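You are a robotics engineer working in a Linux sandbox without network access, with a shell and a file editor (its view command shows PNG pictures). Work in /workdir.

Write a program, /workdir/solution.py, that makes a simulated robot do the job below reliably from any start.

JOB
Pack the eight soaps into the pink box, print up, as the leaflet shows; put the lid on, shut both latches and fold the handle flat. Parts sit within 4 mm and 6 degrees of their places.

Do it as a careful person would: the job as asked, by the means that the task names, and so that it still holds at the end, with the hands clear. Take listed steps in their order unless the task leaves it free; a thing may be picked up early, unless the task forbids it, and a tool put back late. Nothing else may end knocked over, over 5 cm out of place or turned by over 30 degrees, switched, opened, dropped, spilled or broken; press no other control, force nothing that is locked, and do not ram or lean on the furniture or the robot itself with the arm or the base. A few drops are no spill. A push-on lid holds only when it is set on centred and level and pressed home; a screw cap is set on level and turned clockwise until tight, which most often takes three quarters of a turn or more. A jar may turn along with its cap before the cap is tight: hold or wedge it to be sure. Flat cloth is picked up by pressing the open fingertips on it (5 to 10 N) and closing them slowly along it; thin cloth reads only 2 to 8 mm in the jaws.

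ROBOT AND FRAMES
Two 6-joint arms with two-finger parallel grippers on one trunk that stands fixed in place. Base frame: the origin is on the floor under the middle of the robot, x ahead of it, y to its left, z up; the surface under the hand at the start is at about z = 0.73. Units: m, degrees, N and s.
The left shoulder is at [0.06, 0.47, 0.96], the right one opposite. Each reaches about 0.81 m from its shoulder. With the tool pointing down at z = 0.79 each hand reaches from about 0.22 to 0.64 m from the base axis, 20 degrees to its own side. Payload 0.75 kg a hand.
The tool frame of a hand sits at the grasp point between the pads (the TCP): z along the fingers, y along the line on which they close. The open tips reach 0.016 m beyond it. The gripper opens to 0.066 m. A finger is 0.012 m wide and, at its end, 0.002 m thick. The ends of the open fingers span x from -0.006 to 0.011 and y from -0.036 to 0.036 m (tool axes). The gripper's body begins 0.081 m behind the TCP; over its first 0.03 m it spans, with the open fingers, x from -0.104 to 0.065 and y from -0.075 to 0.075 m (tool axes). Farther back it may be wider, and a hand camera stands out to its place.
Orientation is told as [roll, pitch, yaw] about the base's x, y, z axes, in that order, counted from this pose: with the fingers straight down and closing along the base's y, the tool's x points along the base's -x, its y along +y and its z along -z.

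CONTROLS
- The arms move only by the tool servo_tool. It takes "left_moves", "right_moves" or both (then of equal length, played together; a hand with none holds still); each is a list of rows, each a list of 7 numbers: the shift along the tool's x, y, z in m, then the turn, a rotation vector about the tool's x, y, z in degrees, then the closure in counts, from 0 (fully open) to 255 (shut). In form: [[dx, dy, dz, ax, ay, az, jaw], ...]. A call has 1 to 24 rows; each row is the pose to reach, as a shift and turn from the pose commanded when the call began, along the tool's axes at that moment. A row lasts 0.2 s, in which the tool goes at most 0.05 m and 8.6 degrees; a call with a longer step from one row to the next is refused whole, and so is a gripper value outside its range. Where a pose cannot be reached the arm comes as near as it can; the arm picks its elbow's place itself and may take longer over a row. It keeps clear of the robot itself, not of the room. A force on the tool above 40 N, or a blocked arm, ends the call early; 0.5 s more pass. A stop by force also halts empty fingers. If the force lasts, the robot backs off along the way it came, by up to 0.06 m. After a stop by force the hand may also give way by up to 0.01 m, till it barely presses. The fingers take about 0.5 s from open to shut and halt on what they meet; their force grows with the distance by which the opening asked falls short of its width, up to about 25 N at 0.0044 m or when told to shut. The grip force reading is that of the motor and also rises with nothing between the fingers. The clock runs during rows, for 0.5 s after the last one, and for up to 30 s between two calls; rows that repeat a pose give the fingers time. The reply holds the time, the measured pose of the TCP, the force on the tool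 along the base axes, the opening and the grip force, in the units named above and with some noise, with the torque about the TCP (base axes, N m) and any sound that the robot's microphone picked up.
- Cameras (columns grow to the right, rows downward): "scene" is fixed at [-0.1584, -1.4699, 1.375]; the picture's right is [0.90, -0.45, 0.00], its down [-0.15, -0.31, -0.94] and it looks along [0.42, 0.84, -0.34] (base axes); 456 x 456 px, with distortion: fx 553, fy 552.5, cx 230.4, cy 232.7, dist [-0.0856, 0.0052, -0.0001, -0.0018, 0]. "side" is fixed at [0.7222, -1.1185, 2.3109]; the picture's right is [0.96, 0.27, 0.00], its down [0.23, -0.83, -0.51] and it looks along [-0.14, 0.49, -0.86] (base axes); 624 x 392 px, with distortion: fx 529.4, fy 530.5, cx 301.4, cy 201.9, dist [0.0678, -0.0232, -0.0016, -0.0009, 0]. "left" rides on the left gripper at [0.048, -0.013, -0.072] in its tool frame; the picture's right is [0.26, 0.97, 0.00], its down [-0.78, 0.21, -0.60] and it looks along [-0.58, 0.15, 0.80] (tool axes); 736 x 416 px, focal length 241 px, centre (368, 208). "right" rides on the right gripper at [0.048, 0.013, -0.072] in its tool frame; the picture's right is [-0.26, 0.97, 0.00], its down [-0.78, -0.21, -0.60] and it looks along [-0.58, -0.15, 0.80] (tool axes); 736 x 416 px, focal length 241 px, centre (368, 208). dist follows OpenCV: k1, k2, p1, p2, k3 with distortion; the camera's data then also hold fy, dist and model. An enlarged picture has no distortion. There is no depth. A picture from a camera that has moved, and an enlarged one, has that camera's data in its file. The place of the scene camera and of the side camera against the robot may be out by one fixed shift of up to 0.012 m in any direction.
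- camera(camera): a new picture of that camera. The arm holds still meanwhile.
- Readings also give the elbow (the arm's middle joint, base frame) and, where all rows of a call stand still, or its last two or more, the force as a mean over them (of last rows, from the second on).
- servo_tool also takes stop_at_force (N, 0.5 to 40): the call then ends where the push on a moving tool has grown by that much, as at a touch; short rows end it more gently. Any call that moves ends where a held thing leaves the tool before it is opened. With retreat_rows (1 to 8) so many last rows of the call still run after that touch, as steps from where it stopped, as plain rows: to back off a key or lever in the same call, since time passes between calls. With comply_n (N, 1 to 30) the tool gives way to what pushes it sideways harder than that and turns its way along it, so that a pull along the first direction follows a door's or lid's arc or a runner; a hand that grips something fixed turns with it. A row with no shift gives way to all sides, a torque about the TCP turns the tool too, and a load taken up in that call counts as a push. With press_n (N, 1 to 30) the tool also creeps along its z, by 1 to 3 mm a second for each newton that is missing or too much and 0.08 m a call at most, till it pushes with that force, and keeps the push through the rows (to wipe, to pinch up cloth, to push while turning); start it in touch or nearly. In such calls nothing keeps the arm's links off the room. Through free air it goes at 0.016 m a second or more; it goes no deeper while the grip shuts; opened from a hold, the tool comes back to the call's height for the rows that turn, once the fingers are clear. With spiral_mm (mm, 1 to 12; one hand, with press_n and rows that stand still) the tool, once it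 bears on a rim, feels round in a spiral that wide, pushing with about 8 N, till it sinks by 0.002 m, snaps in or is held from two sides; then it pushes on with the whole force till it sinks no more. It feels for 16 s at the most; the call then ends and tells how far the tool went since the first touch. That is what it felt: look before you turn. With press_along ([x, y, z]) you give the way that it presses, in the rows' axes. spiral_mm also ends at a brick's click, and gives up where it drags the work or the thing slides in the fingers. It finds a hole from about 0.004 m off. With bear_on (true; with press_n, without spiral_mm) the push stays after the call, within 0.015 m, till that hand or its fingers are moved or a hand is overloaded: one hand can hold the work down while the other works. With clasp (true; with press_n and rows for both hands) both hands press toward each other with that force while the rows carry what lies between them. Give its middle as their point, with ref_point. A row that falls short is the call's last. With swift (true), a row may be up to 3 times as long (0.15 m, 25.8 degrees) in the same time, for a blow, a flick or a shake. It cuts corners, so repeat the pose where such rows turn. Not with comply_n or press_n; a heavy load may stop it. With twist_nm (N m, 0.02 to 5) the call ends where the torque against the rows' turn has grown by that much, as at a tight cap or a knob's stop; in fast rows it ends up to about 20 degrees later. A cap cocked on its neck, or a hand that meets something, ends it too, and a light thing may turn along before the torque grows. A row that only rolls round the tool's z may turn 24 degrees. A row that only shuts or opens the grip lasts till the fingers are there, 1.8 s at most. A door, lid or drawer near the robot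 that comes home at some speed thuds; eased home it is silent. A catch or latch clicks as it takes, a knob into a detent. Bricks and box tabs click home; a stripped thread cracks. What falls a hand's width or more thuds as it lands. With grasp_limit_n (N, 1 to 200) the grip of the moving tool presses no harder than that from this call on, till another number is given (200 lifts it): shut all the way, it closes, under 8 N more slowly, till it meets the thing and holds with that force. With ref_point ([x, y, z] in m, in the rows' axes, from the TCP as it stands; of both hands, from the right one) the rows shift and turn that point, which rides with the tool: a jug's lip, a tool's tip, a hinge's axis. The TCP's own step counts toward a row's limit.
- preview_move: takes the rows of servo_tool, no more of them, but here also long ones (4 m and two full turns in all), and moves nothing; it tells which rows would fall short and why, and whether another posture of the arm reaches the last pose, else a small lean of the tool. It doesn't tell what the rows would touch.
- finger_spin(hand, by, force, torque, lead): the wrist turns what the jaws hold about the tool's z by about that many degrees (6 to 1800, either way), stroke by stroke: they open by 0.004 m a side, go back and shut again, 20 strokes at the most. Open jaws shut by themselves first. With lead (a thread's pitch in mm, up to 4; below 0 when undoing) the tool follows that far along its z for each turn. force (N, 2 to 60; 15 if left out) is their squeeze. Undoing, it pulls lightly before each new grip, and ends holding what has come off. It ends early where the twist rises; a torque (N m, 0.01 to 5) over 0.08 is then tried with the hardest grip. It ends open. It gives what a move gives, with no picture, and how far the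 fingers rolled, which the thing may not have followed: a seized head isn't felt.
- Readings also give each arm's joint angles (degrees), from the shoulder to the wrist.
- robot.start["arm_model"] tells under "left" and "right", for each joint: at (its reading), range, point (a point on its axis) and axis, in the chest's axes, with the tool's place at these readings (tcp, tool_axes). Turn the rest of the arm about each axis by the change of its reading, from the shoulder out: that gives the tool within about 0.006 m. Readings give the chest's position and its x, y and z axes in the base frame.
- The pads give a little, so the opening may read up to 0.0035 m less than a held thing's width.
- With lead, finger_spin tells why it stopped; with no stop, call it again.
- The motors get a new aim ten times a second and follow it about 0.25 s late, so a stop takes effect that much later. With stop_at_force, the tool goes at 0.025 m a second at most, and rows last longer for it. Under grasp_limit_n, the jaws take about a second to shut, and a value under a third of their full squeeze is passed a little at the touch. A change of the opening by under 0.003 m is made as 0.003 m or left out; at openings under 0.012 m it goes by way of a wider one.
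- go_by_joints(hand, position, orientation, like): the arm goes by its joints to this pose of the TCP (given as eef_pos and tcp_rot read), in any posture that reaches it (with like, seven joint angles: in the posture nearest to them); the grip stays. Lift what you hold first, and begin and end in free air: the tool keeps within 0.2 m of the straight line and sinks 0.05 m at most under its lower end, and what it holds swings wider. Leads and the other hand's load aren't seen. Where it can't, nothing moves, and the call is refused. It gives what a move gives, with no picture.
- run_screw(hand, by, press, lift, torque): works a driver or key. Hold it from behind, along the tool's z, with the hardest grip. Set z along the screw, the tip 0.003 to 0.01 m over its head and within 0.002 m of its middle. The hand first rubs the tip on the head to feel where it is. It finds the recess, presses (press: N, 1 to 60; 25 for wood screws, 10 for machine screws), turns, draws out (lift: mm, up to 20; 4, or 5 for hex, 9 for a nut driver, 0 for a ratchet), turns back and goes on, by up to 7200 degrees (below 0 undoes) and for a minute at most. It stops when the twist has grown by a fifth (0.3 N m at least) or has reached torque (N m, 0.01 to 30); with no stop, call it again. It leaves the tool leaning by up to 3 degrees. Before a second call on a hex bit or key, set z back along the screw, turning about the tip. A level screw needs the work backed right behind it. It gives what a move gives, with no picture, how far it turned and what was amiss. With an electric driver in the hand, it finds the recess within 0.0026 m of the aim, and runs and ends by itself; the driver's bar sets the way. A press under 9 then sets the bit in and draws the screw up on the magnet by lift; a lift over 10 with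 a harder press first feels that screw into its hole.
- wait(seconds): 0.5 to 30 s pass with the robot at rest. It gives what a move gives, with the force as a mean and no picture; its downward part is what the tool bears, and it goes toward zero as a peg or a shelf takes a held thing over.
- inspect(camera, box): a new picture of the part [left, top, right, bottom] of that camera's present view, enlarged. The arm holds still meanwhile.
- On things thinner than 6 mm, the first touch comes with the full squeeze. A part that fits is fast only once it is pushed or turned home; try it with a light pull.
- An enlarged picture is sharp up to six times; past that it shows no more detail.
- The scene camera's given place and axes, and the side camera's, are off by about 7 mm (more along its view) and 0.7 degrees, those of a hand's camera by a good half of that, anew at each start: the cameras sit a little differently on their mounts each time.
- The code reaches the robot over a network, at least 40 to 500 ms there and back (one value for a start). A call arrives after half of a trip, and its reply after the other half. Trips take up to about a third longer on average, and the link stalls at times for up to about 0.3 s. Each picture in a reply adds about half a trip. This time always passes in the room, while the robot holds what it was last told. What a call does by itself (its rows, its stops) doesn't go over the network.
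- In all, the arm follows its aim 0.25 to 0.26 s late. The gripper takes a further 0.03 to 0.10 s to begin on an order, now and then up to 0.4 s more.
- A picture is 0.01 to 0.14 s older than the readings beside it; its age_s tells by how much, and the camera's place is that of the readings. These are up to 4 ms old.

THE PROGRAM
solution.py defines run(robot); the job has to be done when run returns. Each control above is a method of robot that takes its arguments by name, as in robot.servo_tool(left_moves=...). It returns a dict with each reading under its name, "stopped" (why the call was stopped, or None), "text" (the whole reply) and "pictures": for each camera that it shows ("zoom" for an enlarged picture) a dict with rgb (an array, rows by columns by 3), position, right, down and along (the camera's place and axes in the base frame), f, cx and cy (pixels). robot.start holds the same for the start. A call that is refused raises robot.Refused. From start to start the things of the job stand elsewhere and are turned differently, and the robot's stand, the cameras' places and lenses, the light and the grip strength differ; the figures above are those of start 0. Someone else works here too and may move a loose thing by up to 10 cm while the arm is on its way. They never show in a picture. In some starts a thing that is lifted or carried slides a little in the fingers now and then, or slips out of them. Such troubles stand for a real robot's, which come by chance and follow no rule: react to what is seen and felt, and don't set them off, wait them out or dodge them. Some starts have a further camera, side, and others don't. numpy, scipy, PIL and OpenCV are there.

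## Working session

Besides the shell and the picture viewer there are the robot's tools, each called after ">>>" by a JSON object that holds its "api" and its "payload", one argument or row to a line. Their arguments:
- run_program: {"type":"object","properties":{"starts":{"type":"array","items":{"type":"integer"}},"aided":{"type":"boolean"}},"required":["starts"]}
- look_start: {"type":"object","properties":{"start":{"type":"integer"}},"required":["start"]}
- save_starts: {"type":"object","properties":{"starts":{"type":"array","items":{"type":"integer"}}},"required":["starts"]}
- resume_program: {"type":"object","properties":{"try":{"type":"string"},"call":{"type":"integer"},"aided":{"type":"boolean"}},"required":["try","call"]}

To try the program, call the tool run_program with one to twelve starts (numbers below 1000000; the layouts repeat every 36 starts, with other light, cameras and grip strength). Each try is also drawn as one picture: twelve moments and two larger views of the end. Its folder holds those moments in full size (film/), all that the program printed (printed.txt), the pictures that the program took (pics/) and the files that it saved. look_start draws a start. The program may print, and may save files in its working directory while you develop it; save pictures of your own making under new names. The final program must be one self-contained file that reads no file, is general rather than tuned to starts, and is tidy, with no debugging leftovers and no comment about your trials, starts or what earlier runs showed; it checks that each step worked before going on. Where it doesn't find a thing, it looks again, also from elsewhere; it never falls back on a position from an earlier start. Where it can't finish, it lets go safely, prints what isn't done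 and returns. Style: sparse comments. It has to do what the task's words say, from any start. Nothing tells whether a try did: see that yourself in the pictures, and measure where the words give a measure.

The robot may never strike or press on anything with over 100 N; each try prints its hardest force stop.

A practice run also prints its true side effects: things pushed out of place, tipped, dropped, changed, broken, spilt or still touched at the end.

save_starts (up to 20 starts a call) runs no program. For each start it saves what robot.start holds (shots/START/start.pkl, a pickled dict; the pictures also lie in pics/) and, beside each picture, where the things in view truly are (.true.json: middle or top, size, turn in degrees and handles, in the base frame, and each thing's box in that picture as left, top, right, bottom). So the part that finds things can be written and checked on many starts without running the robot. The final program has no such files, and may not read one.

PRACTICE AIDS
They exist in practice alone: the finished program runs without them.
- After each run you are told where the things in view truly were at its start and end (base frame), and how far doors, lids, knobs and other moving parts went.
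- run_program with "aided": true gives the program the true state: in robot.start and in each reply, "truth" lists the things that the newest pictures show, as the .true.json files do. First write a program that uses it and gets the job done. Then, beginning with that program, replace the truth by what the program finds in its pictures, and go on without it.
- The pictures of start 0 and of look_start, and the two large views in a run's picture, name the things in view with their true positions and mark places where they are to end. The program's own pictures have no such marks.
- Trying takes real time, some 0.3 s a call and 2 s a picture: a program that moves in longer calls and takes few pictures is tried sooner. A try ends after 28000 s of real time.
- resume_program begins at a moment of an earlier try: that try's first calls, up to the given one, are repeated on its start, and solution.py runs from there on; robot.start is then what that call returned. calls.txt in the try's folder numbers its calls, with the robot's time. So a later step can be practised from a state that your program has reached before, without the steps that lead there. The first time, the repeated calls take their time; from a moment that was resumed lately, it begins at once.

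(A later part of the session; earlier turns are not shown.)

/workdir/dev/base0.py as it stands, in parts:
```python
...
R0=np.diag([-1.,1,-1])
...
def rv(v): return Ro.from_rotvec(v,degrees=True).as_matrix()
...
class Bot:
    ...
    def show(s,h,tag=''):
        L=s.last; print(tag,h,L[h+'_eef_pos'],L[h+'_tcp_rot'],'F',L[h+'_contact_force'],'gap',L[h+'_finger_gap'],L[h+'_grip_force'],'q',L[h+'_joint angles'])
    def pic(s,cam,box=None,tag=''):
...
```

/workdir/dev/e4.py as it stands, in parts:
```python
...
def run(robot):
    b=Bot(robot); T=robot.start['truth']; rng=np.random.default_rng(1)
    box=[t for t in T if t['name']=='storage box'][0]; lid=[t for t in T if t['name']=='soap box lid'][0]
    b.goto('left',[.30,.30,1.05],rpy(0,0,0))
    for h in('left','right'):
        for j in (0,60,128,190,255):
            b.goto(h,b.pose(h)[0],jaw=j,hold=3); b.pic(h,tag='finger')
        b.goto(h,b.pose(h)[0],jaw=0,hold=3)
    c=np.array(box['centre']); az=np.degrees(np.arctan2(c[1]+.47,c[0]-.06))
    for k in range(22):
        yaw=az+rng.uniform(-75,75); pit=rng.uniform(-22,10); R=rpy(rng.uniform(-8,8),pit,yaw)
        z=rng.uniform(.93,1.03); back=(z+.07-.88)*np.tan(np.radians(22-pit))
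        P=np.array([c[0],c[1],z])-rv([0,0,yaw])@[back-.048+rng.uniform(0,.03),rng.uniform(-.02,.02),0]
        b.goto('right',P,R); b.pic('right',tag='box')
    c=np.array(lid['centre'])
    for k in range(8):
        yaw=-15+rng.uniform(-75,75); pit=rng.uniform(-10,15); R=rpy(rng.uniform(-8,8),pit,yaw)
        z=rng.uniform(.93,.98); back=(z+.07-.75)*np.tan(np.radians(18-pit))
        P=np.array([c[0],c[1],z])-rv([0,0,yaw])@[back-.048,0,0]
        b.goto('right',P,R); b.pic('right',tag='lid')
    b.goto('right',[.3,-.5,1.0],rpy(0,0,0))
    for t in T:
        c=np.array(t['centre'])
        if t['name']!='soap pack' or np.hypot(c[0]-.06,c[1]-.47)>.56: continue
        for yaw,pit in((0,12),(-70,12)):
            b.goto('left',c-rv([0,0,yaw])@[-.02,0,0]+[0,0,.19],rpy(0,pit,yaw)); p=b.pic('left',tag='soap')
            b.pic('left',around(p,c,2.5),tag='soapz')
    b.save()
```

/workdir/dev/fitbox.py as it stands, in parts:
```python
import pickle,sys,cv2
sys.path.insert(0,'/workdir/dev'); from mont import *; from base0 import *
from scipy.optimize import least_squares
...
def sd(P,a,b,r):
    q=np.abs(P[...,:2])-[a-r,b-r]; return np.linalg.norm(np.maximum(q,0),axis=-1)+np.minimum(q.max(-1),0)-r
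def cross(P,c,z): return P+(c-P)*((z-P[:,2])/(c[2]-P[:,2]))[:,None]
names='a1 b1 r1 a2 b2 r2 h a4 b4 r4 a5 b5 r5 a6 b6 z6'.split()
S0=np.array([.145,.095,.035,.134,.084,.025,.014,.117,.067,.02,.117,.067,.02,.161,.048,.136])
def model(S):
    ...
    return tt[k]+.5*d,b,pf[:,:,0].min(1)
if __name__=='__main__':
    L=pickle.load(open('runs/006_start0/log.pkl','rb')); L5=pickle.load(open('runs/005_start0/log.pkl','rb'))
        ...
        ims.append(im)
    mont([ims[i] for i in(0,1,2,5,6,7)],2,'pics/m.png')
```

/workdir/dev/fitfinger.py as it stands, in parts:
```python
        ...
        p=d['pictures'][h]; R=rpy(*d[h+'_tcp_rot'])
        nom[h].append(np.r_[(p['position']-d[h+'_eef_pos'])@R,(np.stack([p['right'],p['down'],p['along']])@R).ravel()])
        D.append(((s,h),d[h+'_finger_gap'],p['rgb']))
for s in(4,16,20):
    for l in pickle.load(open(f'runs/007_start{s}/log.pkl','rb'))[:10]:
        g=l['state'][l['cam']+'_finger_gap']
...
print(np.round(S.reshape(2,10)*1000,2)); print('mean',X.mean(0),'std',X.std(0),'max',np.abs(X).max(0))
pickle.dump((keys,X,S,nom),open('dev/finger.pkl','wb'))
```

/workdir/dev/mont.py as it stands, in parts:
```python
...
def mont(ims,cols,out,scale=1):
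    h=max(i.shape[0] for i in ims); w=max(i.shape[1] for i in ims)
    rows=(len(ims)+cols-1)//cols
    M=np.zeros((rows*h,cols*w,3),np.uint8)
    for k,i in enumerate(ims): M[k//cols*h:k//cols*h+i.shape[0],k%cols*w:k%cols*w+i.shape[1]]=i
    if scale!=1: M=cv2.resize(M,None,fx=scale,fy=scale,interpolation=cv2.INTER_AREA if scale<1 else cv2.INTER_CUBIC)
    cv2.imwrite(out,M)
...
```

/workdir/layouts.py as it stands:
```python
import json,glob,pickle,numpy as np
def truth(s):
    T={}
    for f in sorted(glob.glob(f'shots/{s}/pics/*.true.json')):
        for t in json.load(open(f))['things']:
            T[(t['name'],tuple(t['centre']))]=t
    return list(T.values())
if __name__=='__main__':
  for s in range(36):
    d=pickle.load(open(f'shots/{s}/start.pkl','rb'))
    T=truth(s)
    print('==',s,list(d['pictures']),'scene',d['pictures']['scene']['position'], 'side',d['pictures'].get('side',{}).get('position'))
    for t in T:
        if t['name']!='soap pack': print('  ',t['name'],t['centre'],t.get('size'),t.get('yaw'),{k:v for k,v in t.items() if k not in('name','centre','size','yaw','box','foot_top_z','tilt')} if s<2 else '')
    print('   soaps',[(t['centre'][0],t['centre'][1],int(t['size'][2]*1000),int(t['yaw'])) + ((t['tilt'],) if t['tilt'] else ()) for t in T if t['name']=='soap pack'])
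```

```bash
cd /workdir; cat > dev/fitbox2.py <<'E'
import pickle,sys,cv2
sys.path.insert(0,'/workdir/dev'); from mont import *; from base0 import *
from fitbox import rrp,sd,cross
from scipy.optimize import least_squares
from scipy.ndimage import map_coordinates
keys,XM,SF,nom=pickle.load(open('dev/finger.pkl','rb'))
def samp(im,q):
    return cv2.remap(im,(q[...,0]-.5).astype(np.float32),(q[...,1]-.5).astype(np.float32),cv2.INTER_LINEAR,borderMode=cv2.BORDER_REPLICATE)
def mkview(l,s):
    p=l['pic'];h=l['cam'];x=XM[keys.index((s,h))]; Rn=nom[h][3:].reshape(3,3)
    Rc=np.stack([p['right'],p['down'],p['along']]); Rt=Rc.T@Rn; u,_,vt=np.linalg.svd(Rt); Rt=u@vt
    pt=np.array(l['state'][h+'_eef_pos']); g=l['state'][h+'_finger_gap']
    V=dict(R=rv(x[3:])@Rn@Rt.T,c=pt+Rt@(nom[h][:3]+x[:3]),f=p['f'],cx=p['cx'],cy=p['cy'],rgb=p['rgb'],pt=pt,Rt=Rt,q=l['state'][h+'_joint angles'],h=h,s=s)
    m=np.ones(p['rgb'].shape[:2],np.uint8)
    for sg in(1,-1):
        H=np.array([[x_,sg*(g/2+y),z] for xs,ys,z in(((-.002,.009),(0,.003),.016),((-.024,.032),(.003,.027),-.042),((-.03,.032),(.003,.028),-.056),((-.02,.021),(0,.027),-.07)) for x_ in xs for y in ys])
        cv2.fillConvexPoly(m,cv2.convexHull(np.round(pj(V,pt+H@Rt.T)).astype(np.int32)),0)
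    V['free']=cv2.erode(m,np.ones((7,7)),borderValue=0).astype(np.float32); V['im']=cv2.GaussianBlur(p['rgb'].astype(np.float32),(0,0),.6)
    return V
def pj(V,P):
    d=(P-V['c'])@V['R'].T; return d[:,:2]/np.maximum(d[:,2:],.004)*V['f']+[V['cx'],V['cy']]
names='a1 b1 r1 a2 b2 r2 h a4 b4 r4 a5 b5 r5 a6 b6 z6'.split()
S0=np.array([.145,.095,.035,.134,.084,.025,.014,.117,.067,.02,.117,.067,.02,.161,.045,.137])
from fitbox import model
def vis(S,P,N,K,c):
    v=c-P; v/=np.linalg.norm(v,axis=1)[:,None]; f=(v*N).sum(1)
    o=sd(cross(P,c,.15),*S[:3]); o2=sd(cross(P,c,.15-S[6]),*S[:3]); i=sd(cross(P,c,.15),*S[3:6])
    behind=(np.abs(P[:,1])<.065)
    return ((K==0)&(f<0.0))|(K==1)|((K==2)&(f>.02)&~behind)|((K==3)&(f>.2)&(o2>.004)&~behind)|((K==4)&(i<-.005))|((K==5)&(o>.003)&((f<0)))
def pinkness(c):
    return (c[...,0]-c[...,1])/(c[...,0]+c[...,1]+10)
def search(V,u,n,K,rad):
    t=np.arange(-rad-2,rad+2.01,.5); tg=np.stack([-n[:,1],n[:,0]],1)
    q=u[:,None]+t[None,:,None]*n[:,None]
    pf=sum(samp(V['im'],q+o*tg[:,None]) for o in(-3,-1.5,0,1.5,3))/5
    a,b=pf[:,:-8],pf[:,8:]; tt=t[4:-4]; pa,pb=pinkness(a),pinkness(b)
    isp=lambda p:np.exp(-((p-.15)/.085)**4)
    la,lb=np.log(a.sum(-1)+10),np.log(b.sum(-1)+10)
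    sil=isp(pa)*np.minimum(np.abs(pa-pb),.12)/.12
    sc=np.select([K[:,None]==1,K[:,None]==4],[isp(pa)*isp(pb)*np.clip(lb-la,0,.2)*5,isp(pa)*isp(pb)*np.abs(lb-la)*5],sil)
    g=np.linalg.norm(pf[:,5:-3]-pf[:,3:-5],axis=-1)
    sc=sc*np.sqrt(g/(g.max(1,keepdims=True)+1e-6))
    k=np.clip((sc*np.exp(-.5*(tt/rad)**2)).argmax(1),3,len(tt)-4); r=np.arange(len(u)); s=sc[r,k]
    k=k+np.stack([g[r,k+o] for o in(-2,-1,0,1,2)],1).argmax(1)-2
    a,b,c=g[r,k-1],g[r,k],g[r,k+1]; d=tt[k]+.5*np.clip(.5*(a-c)/np.minimum(a-2*b+c,-1e-6),-1,1)
    return d,s*(samp(V['free'],(u+d[:,None]*n)[None])[0]>.99)
def corr(V,x,P):  # world point -> where it lies in the read frame
    return (P-V['pt']-x[:3])@rv(x[3:])+V['pt']
def normals(V,x,P,N,K):
    u=pj(V,corr(V,x,P)); t=pj(V,corr(V,x,P+1e-4*np.cross([0,0,1],N)))-u; t/=np.linalg.norm(t,axis=1)[:,None]+1e-12; n=np.c_[t[:,1],-t[:,0]]
    return u,n*np.sign(((pj(V,corr(V,x,P+1e-4*N))-u)*n).sum(1))[:,None]
if __name__=='__main__':
    Vs=[]
    for s in(4,16,20):
        for l in pickle.load(open(f'runs/007_start{s}/log.pkl','rb')):
            if l['tag']=='box':
                V=mkview(l,s); t=[t for t in l['truth'] if t['name']=='storage box'][0]; V['Rb']=rv([0,0,t['yaw']]);V['cb']=np.array([*t['centre'][:2],.73]); Vs.append(V)
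    X=np.zeros((len(Vs),6)); S=S0.copy()
    for j,V in enumerate(Vs):
        P,N,K=model(S); m=K==0; Pw=P[m]@V['Rb'].T+V['cb']; Nw=N[m]@V['Rb'].T; best=(-1e9,)
        pk=cv2.GaussianBlur(np.exp(-((pinkness(V['im'])-.15)/.085)**4)-.3,(0,0),2)*V['free']
        for rx in np.arange(-6,6.1,1):
            for ry in np.arange(-6,6.1,1):
              for dz in(-.01,0,.01):
                x=np.r_[0,0,dz,np.array([rx,ry,0])@V['R']]; f=lambda Q:samp(pk,pj(V,corr(V,x,Q))[None])[0]
                sc=(f(Pw-.006*Nw)-f(Pw+.008*Nw)).sum()
                if sc>best[0]: best=(sc,x)
        X[j]=best[1]
    for it,rad in enumerate((14,10,8,6,4,4,3,3,3)):
        obs=[]; P,N,K=model(S)
        for j,V in enumerate(Vs):
            Pw=P@V['Rb'].T+V['cb']; u,n=normals(V,X[j],Pw,N@V['Rb'].T,K); d,s=search(V,u,n,K,rad)
            c=((V['c']-V['pt'])@rv(X[j,3:]).T+V['pt']+X[j,:3]-V['cb'])@V['Rb']
            m=vis(S,P,N,K,c)&(s>np.where(K==4,.1,.25))&((K!=4)|(it>2)); obs.append((m,u[m]+d[m,None]*n[m],n[m]))
        def r1(j,x,P):
            V=Vs[j];m,q,n=obs[j]; return np.r_[((pj(V,corr(V,x,P[m]@V['Rb'].T+V['cb']))-q)*n).sum(1)*np.where(K[m]==4,.4,1),x/[.03,.03,.03,8,8,8]]
        for j in range(len(Vs)): X[j]=least_squares(lambda x:r1(j,x,P),X[j],loss='cauchy',f_scale=max(.4,rad/5),x_scale=[.001]*3+[.2]*3).x
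        if it>=2:
          for _ in range(3):
            A=np.diag(np.full(len(S),1/.02**2)); A[1,1]+=1e10; g=A@(np.where(np.arange(len(S))==1,.095,S0)-S); Ps=[model(S+1e-5*e)[0] for e in np.eye(len(S))]; P=model(S)[0]; st=[]
            for j in range(len(Vs)):
                r=r1(j,X[j],P); w=1/(1+(r/.4)**2); Js=np.stack([(r1(j,X[j],Q)-r)/1e-5 for Q in Ps],1); Jx=np.stack([(r1(j,X[j]+1e-5*e,P)-r)/1e-5 for e in np.eye(6)],1)
                Hi=np.linalg.inv(Jx.T*w@Jx); B=Js.T*w@Jx; A+=Js.T*w@Js-B@Hi@B.T; g+=-Js.T@(w*r)+B@Hi@Jx.T@(w*r); st.append((Hi,B,Jx.T@(w*r)))
            dS=np.linalg.solve(A,g); S=S+dS
            for j,(Hi,B,gx) in enumerate(st): X[j]-=Hi@(gx+B.T@dS)
    P,N,K=model(S); rs=[r1(j,X[j],P)[:-6] for j in range(len(Vs))]; KK=np.concatenate([K[o[0]] for o in obs]); ra=np.concatenate(rs)
    print({n:round(float(v)*1000,1) for n,v in zip(names,S)},[(k,int((KK==k).sum()),round(float(np.median(np.abs(ra[KK==k]))),2)) for k in range(6) if (KK==k).any()])
    np.set_printoptions(suppress=True,linewidth=150)
    for j,V in enumerate(Vs):
        if j%22<12: print(V['s'],np.round(X[j]*[1e3,1e3,1e3,1,1,1],1),len(rs[j]),round(np.median(np.abs(rs[j])),2),V['q'])
    pickle.dump([(V['s'],V['q'],V['pt'],V['Rt'],X[j],len(rs[j]),np.median(np.abs(rs[j]))) for j,V in enumerate(Vs)],open('dev/kinerr.pkl','wb'))
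    ims=[]
    for j in(0,5,23,30,45,50):
        V=Vs[j]; im=gam(V['rgb'][:,:,::-1].copy()); u=pj(V,corr(V,X[j],P@V['Rb'].T+V['cb']))
        for q,k in zip(u[obs[j][0]],K[obs[j][0]]): cv2.circle(im,tuple(int(x) for x in q),1,[(0,255,0),(255,0,0),(0,255,255),(255,255,0),(0,0,255),(0,0,0)][k],-1)
        im[V['free']<.5]//=2; ims.append(im)
    mont(ims,2,'pics/m.png')
E
time python3 dev/fitbox2.py
```

```text
{'a1': 146.2, 'b1': 95.0, 'r1': 38.4, 'a2': 135.4, 'b2': 84.0, 'r2': 28.7, 'h': 15.7, 'a4': 115.7, 'b4': 66.6, 'r4': 21.2, 'a5': 114.1, 'b5': 64.7, 'r5': 19.2, 'a6': 160.6, 'b6': 45.9, 'z6': 137.2} [(0, 1710, 0.12), (1, 1928, 0.1), (2, 110, 0.2), (3, 70, 0.05), (4, 2727, 0.15), (5, 165, 0.09)]
4 [ 1.6  1.5  2.6 -2.2 -0.7  4.8] 126 0.12 [28.7, 22.0, 0.0, 66.3, -5.3, 99.8, 0.2]
4 [-0.9  0.8 -0.2 -2.8 -1.3  6.1] 94 0.16 [17.7, 15.8, 0.0, 96.3, 8.0, 65.6, -61.0]
4 [ 1.9  1.6  2.1 -2.5 -1.2  5.3] 103 0.1 [27.7, 19.0, 0.0, 78.2, -1.3, 85.6, 26.6]
4 [ 2.3 -3.2  2.1 -2.8 -1.8  6.1] 87 0.23 [36.1, 3.8, 0.0, 107.8, -10.0, 59.1, 58.6]
4 [ 0.8  1.1  1.7 -2.9 -1.2  5.4] 84 0.09 [24.4, 22.1, 0.0, 77.3, -0.8, 80.0, -70.7]
4 [-1.3 -0.2  2.  -3.7 -1.6  5.6] 104 0.06 [18.8, -16.5, 0.0, 119.9, 5.9, 60.0, -13.0]
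4 [ 2.5  3.3  2.4 -2.7 -1.2  5.9] 89 0.1 [32.2, 15.0, 0.0, 93.4, -5.8, 70.0, 77.8]
4 [-1.1 -0.1  0.3 -3.2 -1.7  5.9] 111 0.07 [15.8, -0.2, 0.0, 108.4, 11.7, 63.2, -29.5]
4 [ 1.2  0.7  1.3 -2.6 -1.6  5.2] 119 0.1 [24.8, 12.8, 0.0, 81.4, 5.1, 84.9, 51.1]
4 [  5.9 -16.8   8.6  -0.4  -1.7   6.5] 96 0.27 [53.7, -4.2, 0.0, 107.0, -17.6, 68.5, 78.3]
4 [ 1.7  4.   6.  -3.2 -2.2  5.5] 105 0.08 [53.5, -11.4, 0.0, 116.1, -19.9, 63.6, 67.9]
4 [ 2.7  1.8  2.3 -2.8 -1.8  5.3] 128 0.11 [29.9, 6.9, 0.0, 87.2, 2.1, 80.3, 45.6]
16 [ 1.5  3.   0.9 -0.6 -2.6  3. ] 105 0.11 [30.9, 17.8, 0.0, 72.5, -5.0, 98.0, 0.7]
16 [ 0.   1.4  0.1 -1.6 -2.9  3.5] 82 0.11 [18.4, 12.3, 0.0, 101.2, 8.6, 64.2, -62.3]
16 [ 0.7  3.9  1.6 -0.8 -2.8  3.3] 91 0.1 [29.4, 14.7, 0.0, 85.0, -1.4, 83.0, 27.1]
16 [-0.5  6.6  3.2 -0.6 -2.7  4. ] 100 0.1 [38.0, 0.7, 0.0, 111.9, -10.0, 58.1, 58.7]
16 [ 5.5 -9.   7.5  1.  -0.2  5.3] 86 0.43 [25.9, 17.7, 0.0, 84.0, -0.7, 77.7, -70.5]
16 [-1.4  0.8  2.9 -1.9 -3.3  3. ] 130 0.12 [19.7, -20.2, 0.0, 123.1, 6.2, 60.9, -13.8]
16 [ 1.   6.4  1.5 -1.1 -2.8  3.8] 93 0.17 [33.8, 11.2, 0.0, 98.4, -5.9, 68.6, 77.4]
16 [-0.4  0.8  1.6 -1.9 -3.1  3.2] 108 0.1 [17.2, -4.0, 0.0, 112.9, 11.7, 62.8, -29.1]
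16 [ 1.6  3.4  1.2 -1.1 -3.   2.8] 112 0.14 [26.5, 8.7, 0.0, 87.2, 5.1, 83.2, 50.5]
16 [-2.5  9.4  4.6 -0.  -2.7  4. ] 127 0.1 [56.8, -7.1, 0.0, 109.9, -18.0, 69.0, 79.9]
16 [-2.2  9.3  5.4 -0.1 -2.7  4. ] 135 0.1 [57.3, -14.5, 0.0, 119.7, -21.1, 63.9, 70.9]
16 [ 2.2  3.9  2.7 -0.9 -3.1  2.9] 117 0.13 [31.7, 2.6, 0.0, 92.7, 2.5, 78.9, 45.5]
20 [-0.3 13.5  0.9 -2.9 -3.4 -1.4] 104 0.36 [33.4, 17.1, 0.0, 74.0, -5.1, 97.0, 0.6]
20 [-0.5  2.7  2.  -0.9 -2.  -0.4] 96 0.15 [21.0, 11.7, 0.0, 101.3, 8.3, 64.6, -61.8]
20 [ 0.5  4.4  2.8 -0.3 -2.7 -0.5] 97 0.13 [31.9, 14.7, 0.0, 85.4, -1.3, 82.7, 26.7]
20 [-0.7  7.1  5.1  0.7 -2.6  0.1] 112 0.18 [40.5, 0.1, 0.0, 112.2, -9.9, 58.4, 59.0]
20 [ 0.7  4.5  3.2 -0.5 -2.2 -0.7] 99 0.11 [28.7, 17.5, 0.0, 84.5, -0.9, 77.7, -70.5]
20 [ 0.3  0.7  4.3 -0.3 -1.9 -0.2] 122 0.09 [22.1, -20.7, 0.0, 123.6, 6.2, 60.5, -14.2]
20 [ 0.3  6.   4.2  0.3 -2.7 -0.1] 101 0.08 [36.4, 11.2, 0.0, 98.9, -6.0, 68.4, 77.5]
20 [-0.   1.3  2.4 -0.6 -1.9 -0.7] 105 0.16 [19.5, -4.8, 0.0, 113.2, 11.9, 62.8, -29.4]
20 [-0.6  3.6  2.2 -0.8 -2.8 -0.8] 134 0.14 [29.1, 8.7, 0.0, 87.8, 5.0, 83.0, 50.5]
20 [-2.2  8.   7.2  2.1 -2.2 -0.2] 100 0.08 [59.8, -7.9, 0.0, 110.5, -18.1, 69.0, 80.6]
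20 [-2.4  9.   7.9  2.2 -2.1 -0.1] 94 0.1 [60.1, -14.4, 0.0, 119.4, -20.9, 64.4, 70.8]
20 [-3.1  6.7  1.3 -1.4 -3.5 -0.6] 133 0.28 [34.4, 2.8, 0.0, 92.6, 2.4, 78.8, 45.1]
real	0m10.506s
user	0m10.296s
sys	0m0.343s
```

View /workdir/pics/m.png

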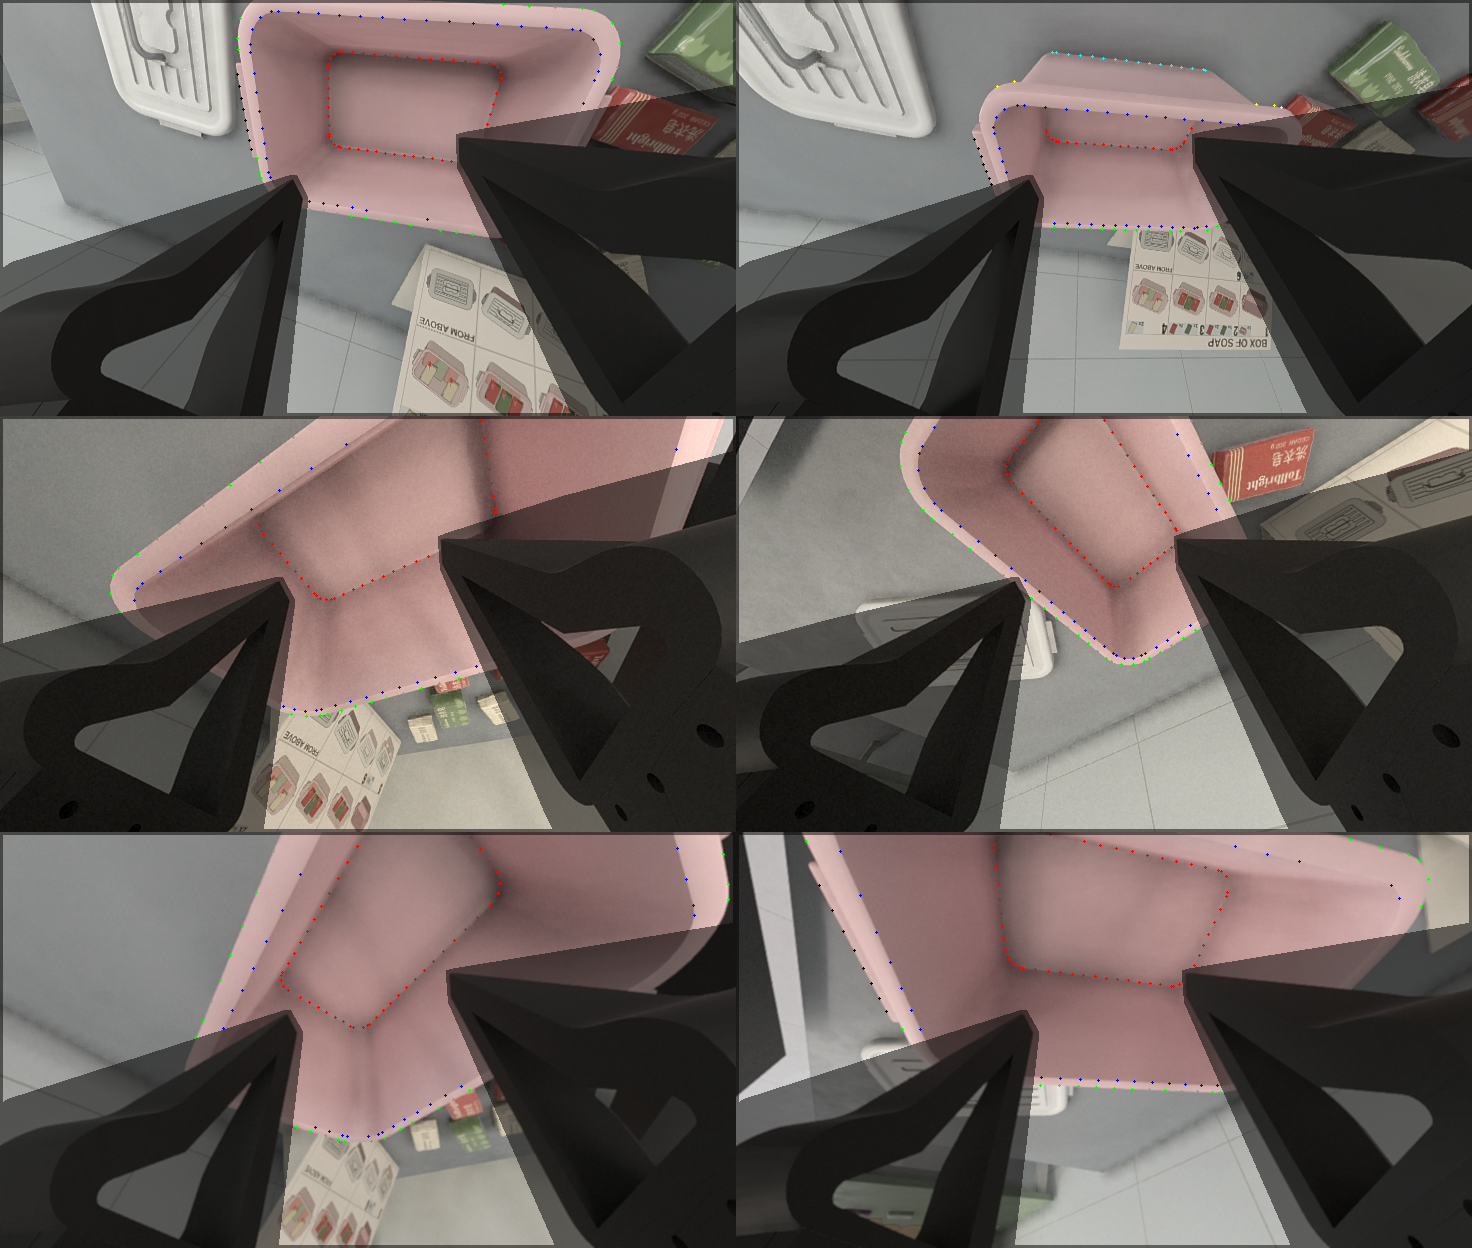

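```bash
cd /workdir; cat > dev/fitkin.py <<'E'
import pickle,sys
sys.path.insert(0,'/workdir/dev'); from base0 import *
from scipy.optimize import least_squares
np.set_printoptions(suppress=True,linewidth=160,precision=2)
D=pickle.load(open('dev/kinerr.pkl','rb'))
def chain(M,q):
    R=np.eye(3);t=np.array([0,0,.96]);ax=[];pt=[]
    for i in(0,1,3,4,5,6):
        a=np.array(M['axis'][i]);a=a/np.linalg.norm(a);p=np.array(M['point'][i]); ax.append(R@a);pt.append(R@p+t)
        Q=rv(a*(q[i]-M['at'][i])); t=t+R@(p-Q@p); R=R@Q
    return R@M['tcp']+t,R@np.array(M['tool_axes']).T,np.array(ax),np.array(pt)
for s in(4,16,20):
    M=pickle.load(open(f'shots/{s}/start.pkl','rb'))['arm_model']['right']
    d=[x for x in D if x[0]==s and x[6]<.19]
    print(s,len(d),'fk err',np.abs([chain(M,x[1])[0]-x[2] for x in d]).max(0)*1e3)
    for mode in ('off','off+tool','off+sag','off+sag+tool','off+tool+base','off+sag+tool+base'):
        A=[];y=[]
        for _,q,pt,Rt,X,_,_ in d:
            p,R,ax,P=chain(M,q); J=np.r_[np.cross(ax,p-P).T*np.pi/180*1e3,ax.T]
            ms=[(P[2],1.),(P[4],1.0),(p*.5+P[4]*.5-.01*R[:,0],.9)]
            tau=np.array([sum(m*np.cross(c-P[i],[0,0,-9.8])@ax[i] for k,(c,m) in enumerate(ms) if i<=(1,2,5)[k]) for i in range(6)])
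            cols=[J,np.array([[1,0,0,0,0,0],[0,1,0,0,0,0],[-(p[1]+.25)*17.5,(p[0]-.45)*17.5,0,0,0,1]]).T]; pri=[5]*6+[.3,.3,.3]
            if 'sag' in mode: cols.append((J*tau)[:,1:5]); pri+=[1]*4
            if 'tool' in mode: Z=np.zeros((3,3)); cols.append(np.block([[R,Z],[Z,R]])); pri+=[3]*6
            if 'base' in mode: cols.append(np.r_[np.c_[np.eye(3),np.cross(np.eye(3),p-P[0]).T*17.45],np.c_[np.zeros((3,3)),np.eye(3)]]); pri+=[3,3,3,.5,.5,.5]
            A.append(np.hstack(cols)); y.append(X*[1e3,1e3,1e3,1,1,1])
        w=np.tile([1/.5]*3+[1/.15]*3,len(d)); A=np.vstack(A);y=np.concatenate(y)
        x=np.linalg.solve(A.T*w**2@A+np.diag(1/np.array(pri)**2),A.T@(w**2*y)); r=(A@x-y).reshape(-1,6)
        print('  ',mode.ljust(18),'rms',r.std(0),'x',np.r_[x[:6],x[9:]])
E
python3 dev/fitkin.py
```

```text
4 16 fk err [0.39 0.47 0.53]
   off                rms [0.96 0.72 0.34 0.09 0.06 0.07] x [ 1.37  0.28 -0.73 -2.98  0.45 -4.34]
   off+tool           rms [0.53 0.42 0.33 0.05 0.07 0.05] x [ 1.34  0.39 -0.31 -2.99 -0.08 -3.    0.23  0.67 -3.11 -0.02  0.07 -1.08]
   off+sag            rms [0.72 0.5  0.19 0.08 0.1  0.11] x [ 1.37 -0.01  1.48 -2.98  0.36 -4.29  0.03 -0.39  0.67  1.22]
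   off+sag+tool       rms [0.52 0.39 0.21 0.05 0.09 0.05] x [ 1.34  0.26  1.04 -2.98 -0.06 -3.    0.01 -0.25 -0.01  0.49  0.31  0.63 -2.66  0.    0.08 -1.08]
   off+tool+base      rms [0.5  0.42 0.33 0.05 0.07 0.05] x [ 1.06  0.15 -0.24 -3.03 -0.06 -3.03  0.29  0.61 -3.37 -0.01  0.04 -1.09 -0.72  2.34 -0.34 -0.04  0.18  0.01]
   off+sag+tool+base  rms [0.49 0.37 0.16 0.05 0.07 0.05] x [ 1.04 -0.2   1.5  -2.99  0.01 -3.04  0.03 -0.3   0.    0.37  0.45  0.58 -3.36  0.01  0.08 -1.09  0.21  2.71 -1.41 -0.01  0.06  0.01]
16 21 fk err [0.4  0.49 0.46]
   off                rms [0.96 1.18 0.75 0.15 0.08 0.06] x [ 1.4  -0.45  0.32 -2.31 -1.96 -2.37]
   off+tool           rms [0.72 0.63 0.81 0.14 0.08 0.07] x [ 1.41 -0.33  0.71 -2.32 -2.41 -1.56  1.15  0.44 -3.08 -0.01 -0.   -0.56]
   off+sag            rms [0.77 0.88 0.39 0.2  0.13 0.12] x [ 1.39 -1.39  1.38 -2.29 -2.02 -2.39  0.09 -0.15  1.28  0.59]
   off+sag+tool       rms [0.69 0.66 0.42 0.12 0.12 0.05] x [ 1.39 -1.18  1.01 -2.3  -2.25 -1.59  0.08 -0.04  0.75  0.07  1.02  0.42 -2.24  0.01 -0.11 -0.57]
   off+tool+base      rms [0.61 0.55 0.41 0.13 0.08 0.05] x [ 0.97 -0.11 -0.18 -2.33 -2.1  -1.58  0.47  0.45 -2.37  0.   -0.03 -0.57 -6.62  0.26 -0.09 -0.15  0.32  0.01]
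   off+sag+tool+base  rms [0.6  0.54 0.4  0.13 0.07 0.05] x [ 0.96 -0.28  0.03 -2.33 -2.15 -1.59  0.03  0.01  0.4   0.11  0.54  0.44 -1.85  0.01 -0.04 -0.57 -5.44  0.98  0.36  0.01  0.05  0.01]
20 19 fk err [0.47 0.54 0.53]
   off                rms [0.43 1.11 1.08 0.27 0.2  0.19] x [ 1.28 -0.56  0.13 -1.72 -1.58  1.91]
   off+tool           rms [0.38 0.62 1.09 0.21 0.16 0.22] x [ 1.31 -0.5   0.33 -1.86 -1.82  1.42  0.88  0.36 -1.63 -0.34 -0.01  0.51]
   off+sag            rms [0.37 0.93 0.81 0.16 0.26 0.17] x [ 1.27 -1.43  3.19 -1.69 -1.68  1.87  0.08 -0.52  1.14  0.98]
   off+sag+tool       rms [0.4  0.68 0.79 0.13 0.14 0.16] x [ 1.3  -1.43  1.99 -1.83 -1.5   1.36  0.08 -0.31  1.56  0.94  0.41  0.27  0.14 -0.33 -0.24  0.49]
   off+tool+base      rms [0.37 0.31 0.22 0.13 0.11 0.16] x [ 1.11 -0.95 -0.71 -2.19 -1.32  1.4   0.36  0.01 -1.11 -0.21 -0.18  0.5  -7.2  -0.57 -0.67 -0.17  1.17  0.01]
   off+sag+tool+base  rms [0.34 0.31 0.25 0.11 0.09 0.16] x [ 1.12 -0.64 -0.32 -2.2  -1.5   1.42  0.01 -0.03  1.    0.69  0.11 -0.    0.99 -0.21 -0.28  0.51 -6.4  -0.16  2.13  0.09  0.77  0.01]
```

```bash
cd /workdir; python3 - <<'E'
import pickle,sys,cv2
sys.path.insert(0,'dev'); from mont import *; from base0 import *
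L=[l for l in pickle.load(open('runs/007_start20/log.pkl','rb')) if l['tag']=='soapz']
print(len(L))
mont([gam(L[i]['pic']['rgb'][:,100:640,::-1].copy(),.8) for i in (0,1,2,4,6,7,8,9,12)],3,'pics/m.png')
E
```

```text
14
```

View /workdir/pics/m.png

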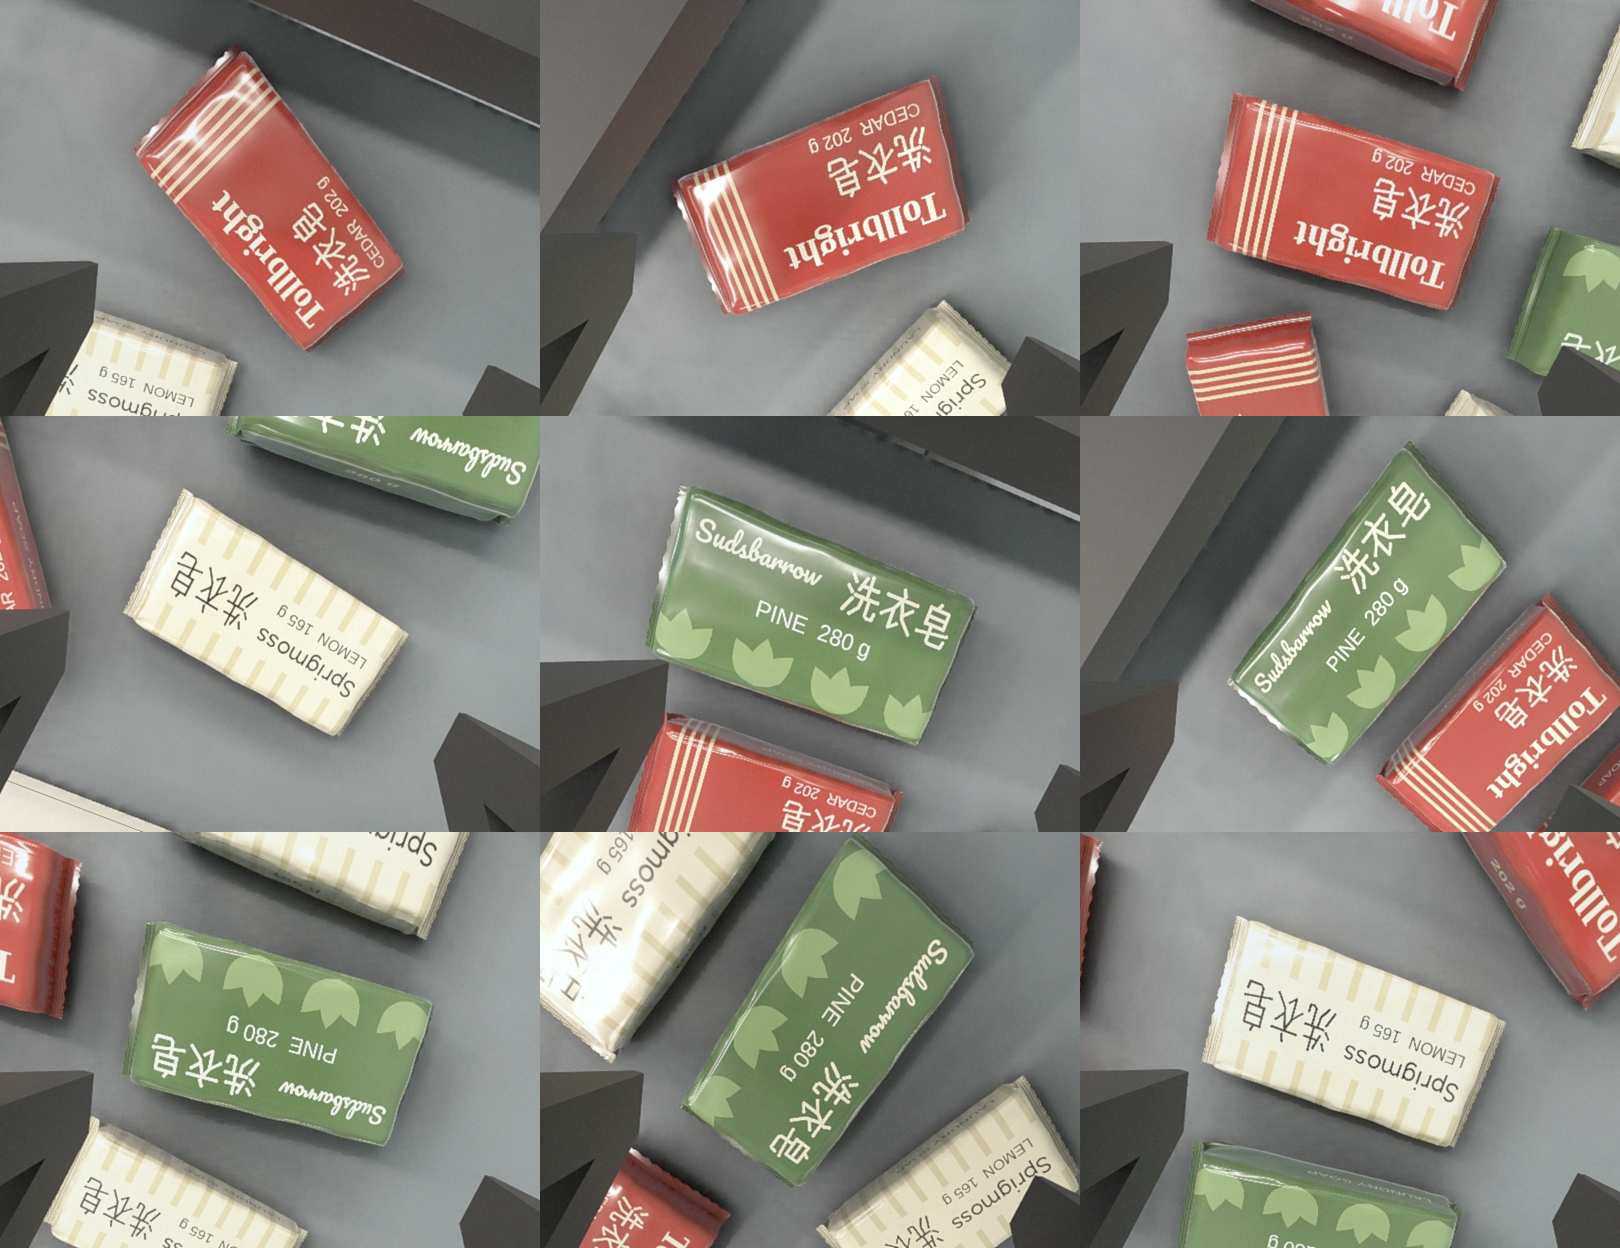

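```bash
cd /workdir; cat > dev/reach.py <<'E'
import sys; sys.path[:0]=['/workdir','/workdir/dev']
from layouts import *; from base0 import *
SH={'left':np.array([.06,.47,.96]),'right':np.array([.06,-.47,.96])}
def margin(h,p,R):
    W=p-.2*R[:,2]-SH[h]; r=np.hypot(*W[:2]); d=np.linalg.norm(W)
    if d>.6059: return .6059-d-.002
    e=np.arctan2(W[2],r)+np.arccos((.3059**2+d*d-.09)/(2*.3059*d))
    return min(.6059-d,(e-np.radians(8.7))*.1)
rows=[]
for s in range(36):
    for t in truth(s):
        if t['name']!='soap pack': continue
        c=np.array(t['centre']); c[2]=.73+t['size'][2]
        res=[]
        for roll,off in((0,0),(0,.02),(10,.02),(20,.02)):
            best=None
            for th in range(0,51,5):
                for h in SH:
                    for fl in(0,180):
                        for ro in {roll,-roll}:
                            Y=rv([0,0,t['yaw']+fl]); R=Y@rv([ro,0,0])@rv([0,-th,0])@R0
                            if min(margin(h,c-off*Y[:,0]+[0,0,dz],R) for dz in(0,.04))>.003: best=best or (th,h[0])
                if best: break
            res.append(best)
        rows.append((s,t['centre'][:2],t['yaw'],round(min(np.hypot(*(c-S)[:2]) for S in SH.values()),3),res))
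print('n vertical',sum(r[4][0] is not None and r[4][0][0]==0 for r in rows),'of',len(rows))
for r in rows:
    if r[4][0] is None or r[4][0][0]>30: print(r)
E
python3 dev/reach.py
```

```text
n vertical 217 of 288
(0, [0.643, 0.22], -110.0, np.float64(0.634), [None, None, None, (0, 'l')])
(0, [0.612, 0.039], -75.0, np.float64(0.7), [None, (45, 'l'), (30, 'l'), (20, 'l')])
(2, [0.634, 0.251], -95.0, np.float64(0.614), [None, None, (0, 'l'), (0, 'l')])
(4, [0.586, 0.16], -129.0, np.float64(0.611), [None, None, (0, 'l'), (0, 'l')])
(4, [0.581, 0.008], -103.0, np.float64(0.696), [None, (50, 'r'), (35, 'r'), (25, 'r')])
(5, [0.585, 0.118], -106.0, np.float64(0.632), [None, None, (0, 'l'), (0, 'l')])
(6, [0.597, 0.044], 112.0, np.float64(0.685), [(40, 'l'), (30, 'l'), (20, 'l'), (15, 'l')])
(7, [0.565, -0.021], -17.0, np.float64(0.676), [(50, 'l'), (35, 'l'), (30, 'l'), (10, 'r')])
(8, [0.547, -0.012], 169.0, np.float64(0.669), [(40, 'l'), (30, 'l'), (20, 'r'), (5, 'r')])
(9, [0.578, -0.018], -123.0, np.float64(0.687), [(35, 'r'), (25, 'r'), (20, 'r'), (20, 'r')])
(10, [0.629, 0.251], -111.0, np.float64(0.61), [None, None, (0, 'l'), (0, 'l')])
(10, [0.599, 0.022], -40.0, np.float64(0.701), [(35, 'l'), (30, 'l'), (30, 'l'), (30, 'l')])
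(11, [0.601, -0.091], -89.0, np.float64(0.661), [None, None, (15, 'r'), (0, 'r')])
(11, [0.695, 0.166], -107.0, np.float64(0.704), [None, None, None, None])
(11, [0.68, -0.099], 94.0, np.float64(0.723), [None, None, None, None])
(13, [0.592, 0.029], 91.0, np.float64(0.691), [None, None, (40, 'l'), (20, 'l')])
(14, [0.548, -0.041], 92.0, np.float64(0.65), [(35, 'r'), (25, 'r'), (10, 'r'), (0, 'r')])
(15, [0.647, 0.282], 81.0, np.float64(0.616), [None, None, (0, 'l'), (0, 'l')])
(15, [0.628, 0.052], -103.0, np.float64(0.705), [None, None, None, None])
(17, [0.534, 0.047], -111.0, np.float64(0.635), [(40, 'r'), (35, 'r'), (0, 'l'), (0, 'l')])
(19, [0.572, 0.084], -100.0, np.float64(0.641), [None, None, (5, 'l'), (0, 'l')])
(19, [0.695, 0.169], -75.0, np.float64(0.703), [None, None, None, (30, 'l')])
(19, [0.686, -0.326], -89.0, np.float64(0.642), [None, None, None, (0, 'r')])
(20, [0.527, 0.061], -153.0, np.float64(0.621), [(35, 'l'), (20, 'l'), (0, 'l'), (0, 'l')])
(21, [0.583, -0.043], 0.0, np.float64(0.675), [(40, 'r'), (30, 'r'), (20, 'r'), (10, 'r')])
(23, [0.63, 0.168], -95.0, np.float64(0.645), [None, None, (10, 'l'), (0, 'l')])
(23, [0.643, -0.161], 98.0, np.float64(0.66), [None, None, None, (0, 'r')])
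(24, [0.566, 0.04], -84.0, np.float64(0.664), [(35, 'l'), (25, 'l'), (15, 'l'), (5, 'l')])
(26, [0.588, 0.012], 107.0, np.float64(0.699), [(50, 'l'), (40, 'l'), (30, 'l'), (20, 'l')])
(27, [0.596, -0.166], 115.0, np.float64(0.616), [None, None, (0, 'r'), (0, 'r')])
(28, [0.699, -0.201], -89.0, np.float64(0.693), [None, None, None, None])
(28, [0.621, 0.227], -101.0, np.float64(0.611), [None, None, (0, 'l'), (0, 'l')])
(28, [0.57, 0.049], 40.0, np.float64(0.661), [None, (40, 'r'), (40, 'r'), (0, 'l')])
(30, [0.595, -0.055], -106.0, np.float64(0.677), [(40, 'r'), (30, 'r'), (20, 'r'), (10, 'r')])
(31, [0.641, 0.063], -64.0, np.float64(0.709), [None, (40, 'l'), (35, 'l'), (25, 'l')])
(32, [0.616, -0.006], -83.0, np.float64(0.724), [None, None, None, None])
```

```bash
mkdir -p /workdir/dev/src; cd /workdir; cat > dev/src/a_core.py <<'E'
"""Pack eight soaps into the pink box, put the lid on, shut the latches, fold the handle."""
import base64

import cv2
import numpy as np
from scipy.spatial.transform import Rotation

# ---------------------------------------------------------------- poses

X, Y, Z = np.eye(3)
DEG = np.pi / 180
TABLE = 0.73


def pose(p=(0, 0, 0), R=None):
    T = np.eye(4)
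    T[:3, 3] = p
    if R is not None:
        T[:3, :3] = R
    return T


def shift(x=0.0, y=0.0, z=0.0):
    return pose((x, y, z))


def turn(axis, degrees):
    c, s = np.cos(degrees * DEG), np.sin(degrees * DEG)
    i, j = ((1, 2), (2, 0), (0, 1))['xyz'.index(axis)]
    T = np.eye(4)
    T[i, i], T[i, j], T[j, i], T[j, j] = c, -s, s, c
    return T


def flat(x, y, yaw, z=TABLE):
    return shift(x, y, z) @ turn('z', yaw)


def inv(T):
    return pose(-T[:3, 3] @ T[:3, :3], T[:3, :3].T)


def apply(T, points):
    return np.asarray(points) @ T[:3, :3].T + T[:3, 3]


def rotvec(R):
    return Rotation.from_matrix(R[:3, :3]).as_rotvec()


def nudged(T, twist):
    """T shifted by twist[:3] and turned about its own origin by twist[3:], in base axes."""
    return pose(T[:3, 3] + twist[:3], Rotation.from_rotvec(twist[3:]).as_matrix() @ T[:3, :3])


def twist_to(A, B):
    return np.r_[B[:3, 3] - A[:3, 3], rotvec(B[:3, :3] @ A[:3, :3].T)]


def yaw_of(T):
    return np.arctan2(T[1, 0], T[0, 0]) / DEG


def tilt_of(T):
    return np.arccos(np.clip(T[2, 2], -1, 1)) / DEG


def wrap(degrees, period=360):
    return (degrees + period / 2) % period - period / 2


def norm(v):
    return np.linalg.norm(v, axis=-1)


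def unit(v):
    return v / (norm(v)[..., None] + 1e-12)


# ---------------------------------------------------------------- arm geometry

SHOULDER = {'left': np.array([0.06, 0.47, 0.96]), 'right': np.array([0.06, -0.47, 0.96])}
UPPER_ARM, FOREARM, HAND = 0.3059, 0.3, 0.2
# Joints: azimuth, upper arm elevation, elbow bend, forearm roll, wrist bend, wrist roll.
JOINT_LOW = np.array([-110, 11, 9, -165, 14, -168])
JOINT_HIGH = np.array([110, 135, 150, 165, 122, 168])
DOWN = pose(R=np.diag([-1.0, 1.0, -1.0]))
OPEN = 0.066


def joint_frames(hand, q):
    T, frames = pose(SHOULDER[hand]), []
    for axis, angle, length in (('z', q[0], 0), ('y', -q[1], UPPER_ARM), ('y', q[2], FOREARM),
                                ('x', q[3], 0), ('y', q[4], 0), ('x', q[5], HAND)):
        frames.append(T)
        T = T @ turn(axis, angle) @ shift(length)
    return frames + [T @ turn('y', 90)]


def forward(hand, q):
    return joint_frames(hand, q)[-1]


def joints(hand, T):
    """Joint angles for a tool pose; beyond reach the elbow bend turns negative."""
    wrist = T[:3, 3] - HAND * T[:3, 2] - SHOULDER[hand]
    cos = (wrist @ wrist - UPPER_ARM ** 2 - FOREARM ** 2) / (2 * UPPER_ARM * FOREARM)
    bend = np.arccos(np.clip(cos, -1, 1))
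    azimuth = np.arctan2(wrist[1], wrist[0]) / DEG
    rise = (np.arctan2(wrist[2], np.hypot(*wrist[:2]))
            + np.arctan2(FOREARM * np.sin(bend), UPPER_ARM + FOREARM * np.cos(bend))) / DEG
    M = (turn('z', azimuth) @ turn('y', bend / DEG - rise)).T @ T @ turn('y', -90)
    return np.array([azimuth, rise, bend / DEG - 100 * max(cos - 1, 0),
                     np.arctan2(M[1, 0], -M[2, 0]) / DEG, np.arccos(np.clip(M[0, 0], -1, 1)) / DEG,
                     np.arctan2(M[0, 1], M[0, 2]) / DEG])


def joint_margin(q):
    return min((q - JOINT_LOW).min(), (JOINT_HIGH - q).min())


def jacobian(hand, q):
    frames = joint_frames(hand, q)
    axes = np.array([F[:3, i] for F, i in zip(frames, (2, 1, 1, 0, 1, 0))]) * [[1], [-1], [1], [1], [1], [1]]
    points = np.array([F[:3, 3] for F in frames[:6]])
    return np.vstack([np.cross(axes, frames[6][:3, 3] - points).T, axes.T]), axes, points
E
cat > dev/e5.py <<'E'
import pickle
def rd(r,h): return pose(r[h+'_eef_pos'],Rotation.from_euler('xyz',r[h+'_tcp_rot'],degrees=True).as_matrix()@DOWN[:3,:3])
def run(robot):
    h='right'; cmd=rd(robot.start,h); log=[]; rng=np.random.default_rng(0)
    def go(T,hold=0,step=.03,tag=''):
        nonlocal cmd
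        d=inv(cmd)@T; v=np.r_[d[:3,3],rotvec(d)/DEG]; n=int(max(1,np.ceil(norm(v[:3])/step),np.ceil(norm(v[3:])/7)))
        rows=[[*map(float,v*i/n),0] for i in range(1,n+1)]; rows+=rows[-1:]*hold
        r=robot.servo_tool(right_moves=rows); cmd=T
        log.append((tag,T,rd(r,h),r[h+'_joint angles'],r[h+'_contact_force']))
        if 'reach' in r['text']: print('reach')
    T0=flat(.42,-.27,0,.98)@DOWN
    go(T0); q0=joints(h,T0)
    for j in range(6):
        for a in (1,1.5,2,2.25,2.5,2.25,2,1.75,1.5,1.25,1,.75,.5,0,-1,-2,0):
            q=q0.copy(); q[j]+=a*(1 if j<3 else 2); go(forward(h,q),tag=j)
    for k in range(40):
        go(flat(.42+rng.uniform(-.06,.06),-.27+rng.uniform(-.1,.1),rng.uniform(-30,30),.97+rng.uniform(-.03,.05))@turn('y',rng.uniform(-15,0))@DOWN,tag='r',step=rng.choice([.01,.04]))
        if k%4==0: go(cmd,hold=3,tag='h')
    pickle.dump(log,open('log.pkl','wb'))
E
cat dev/src/a_core.py dev/e5.py > solution.py
```

```text
(no output)
```

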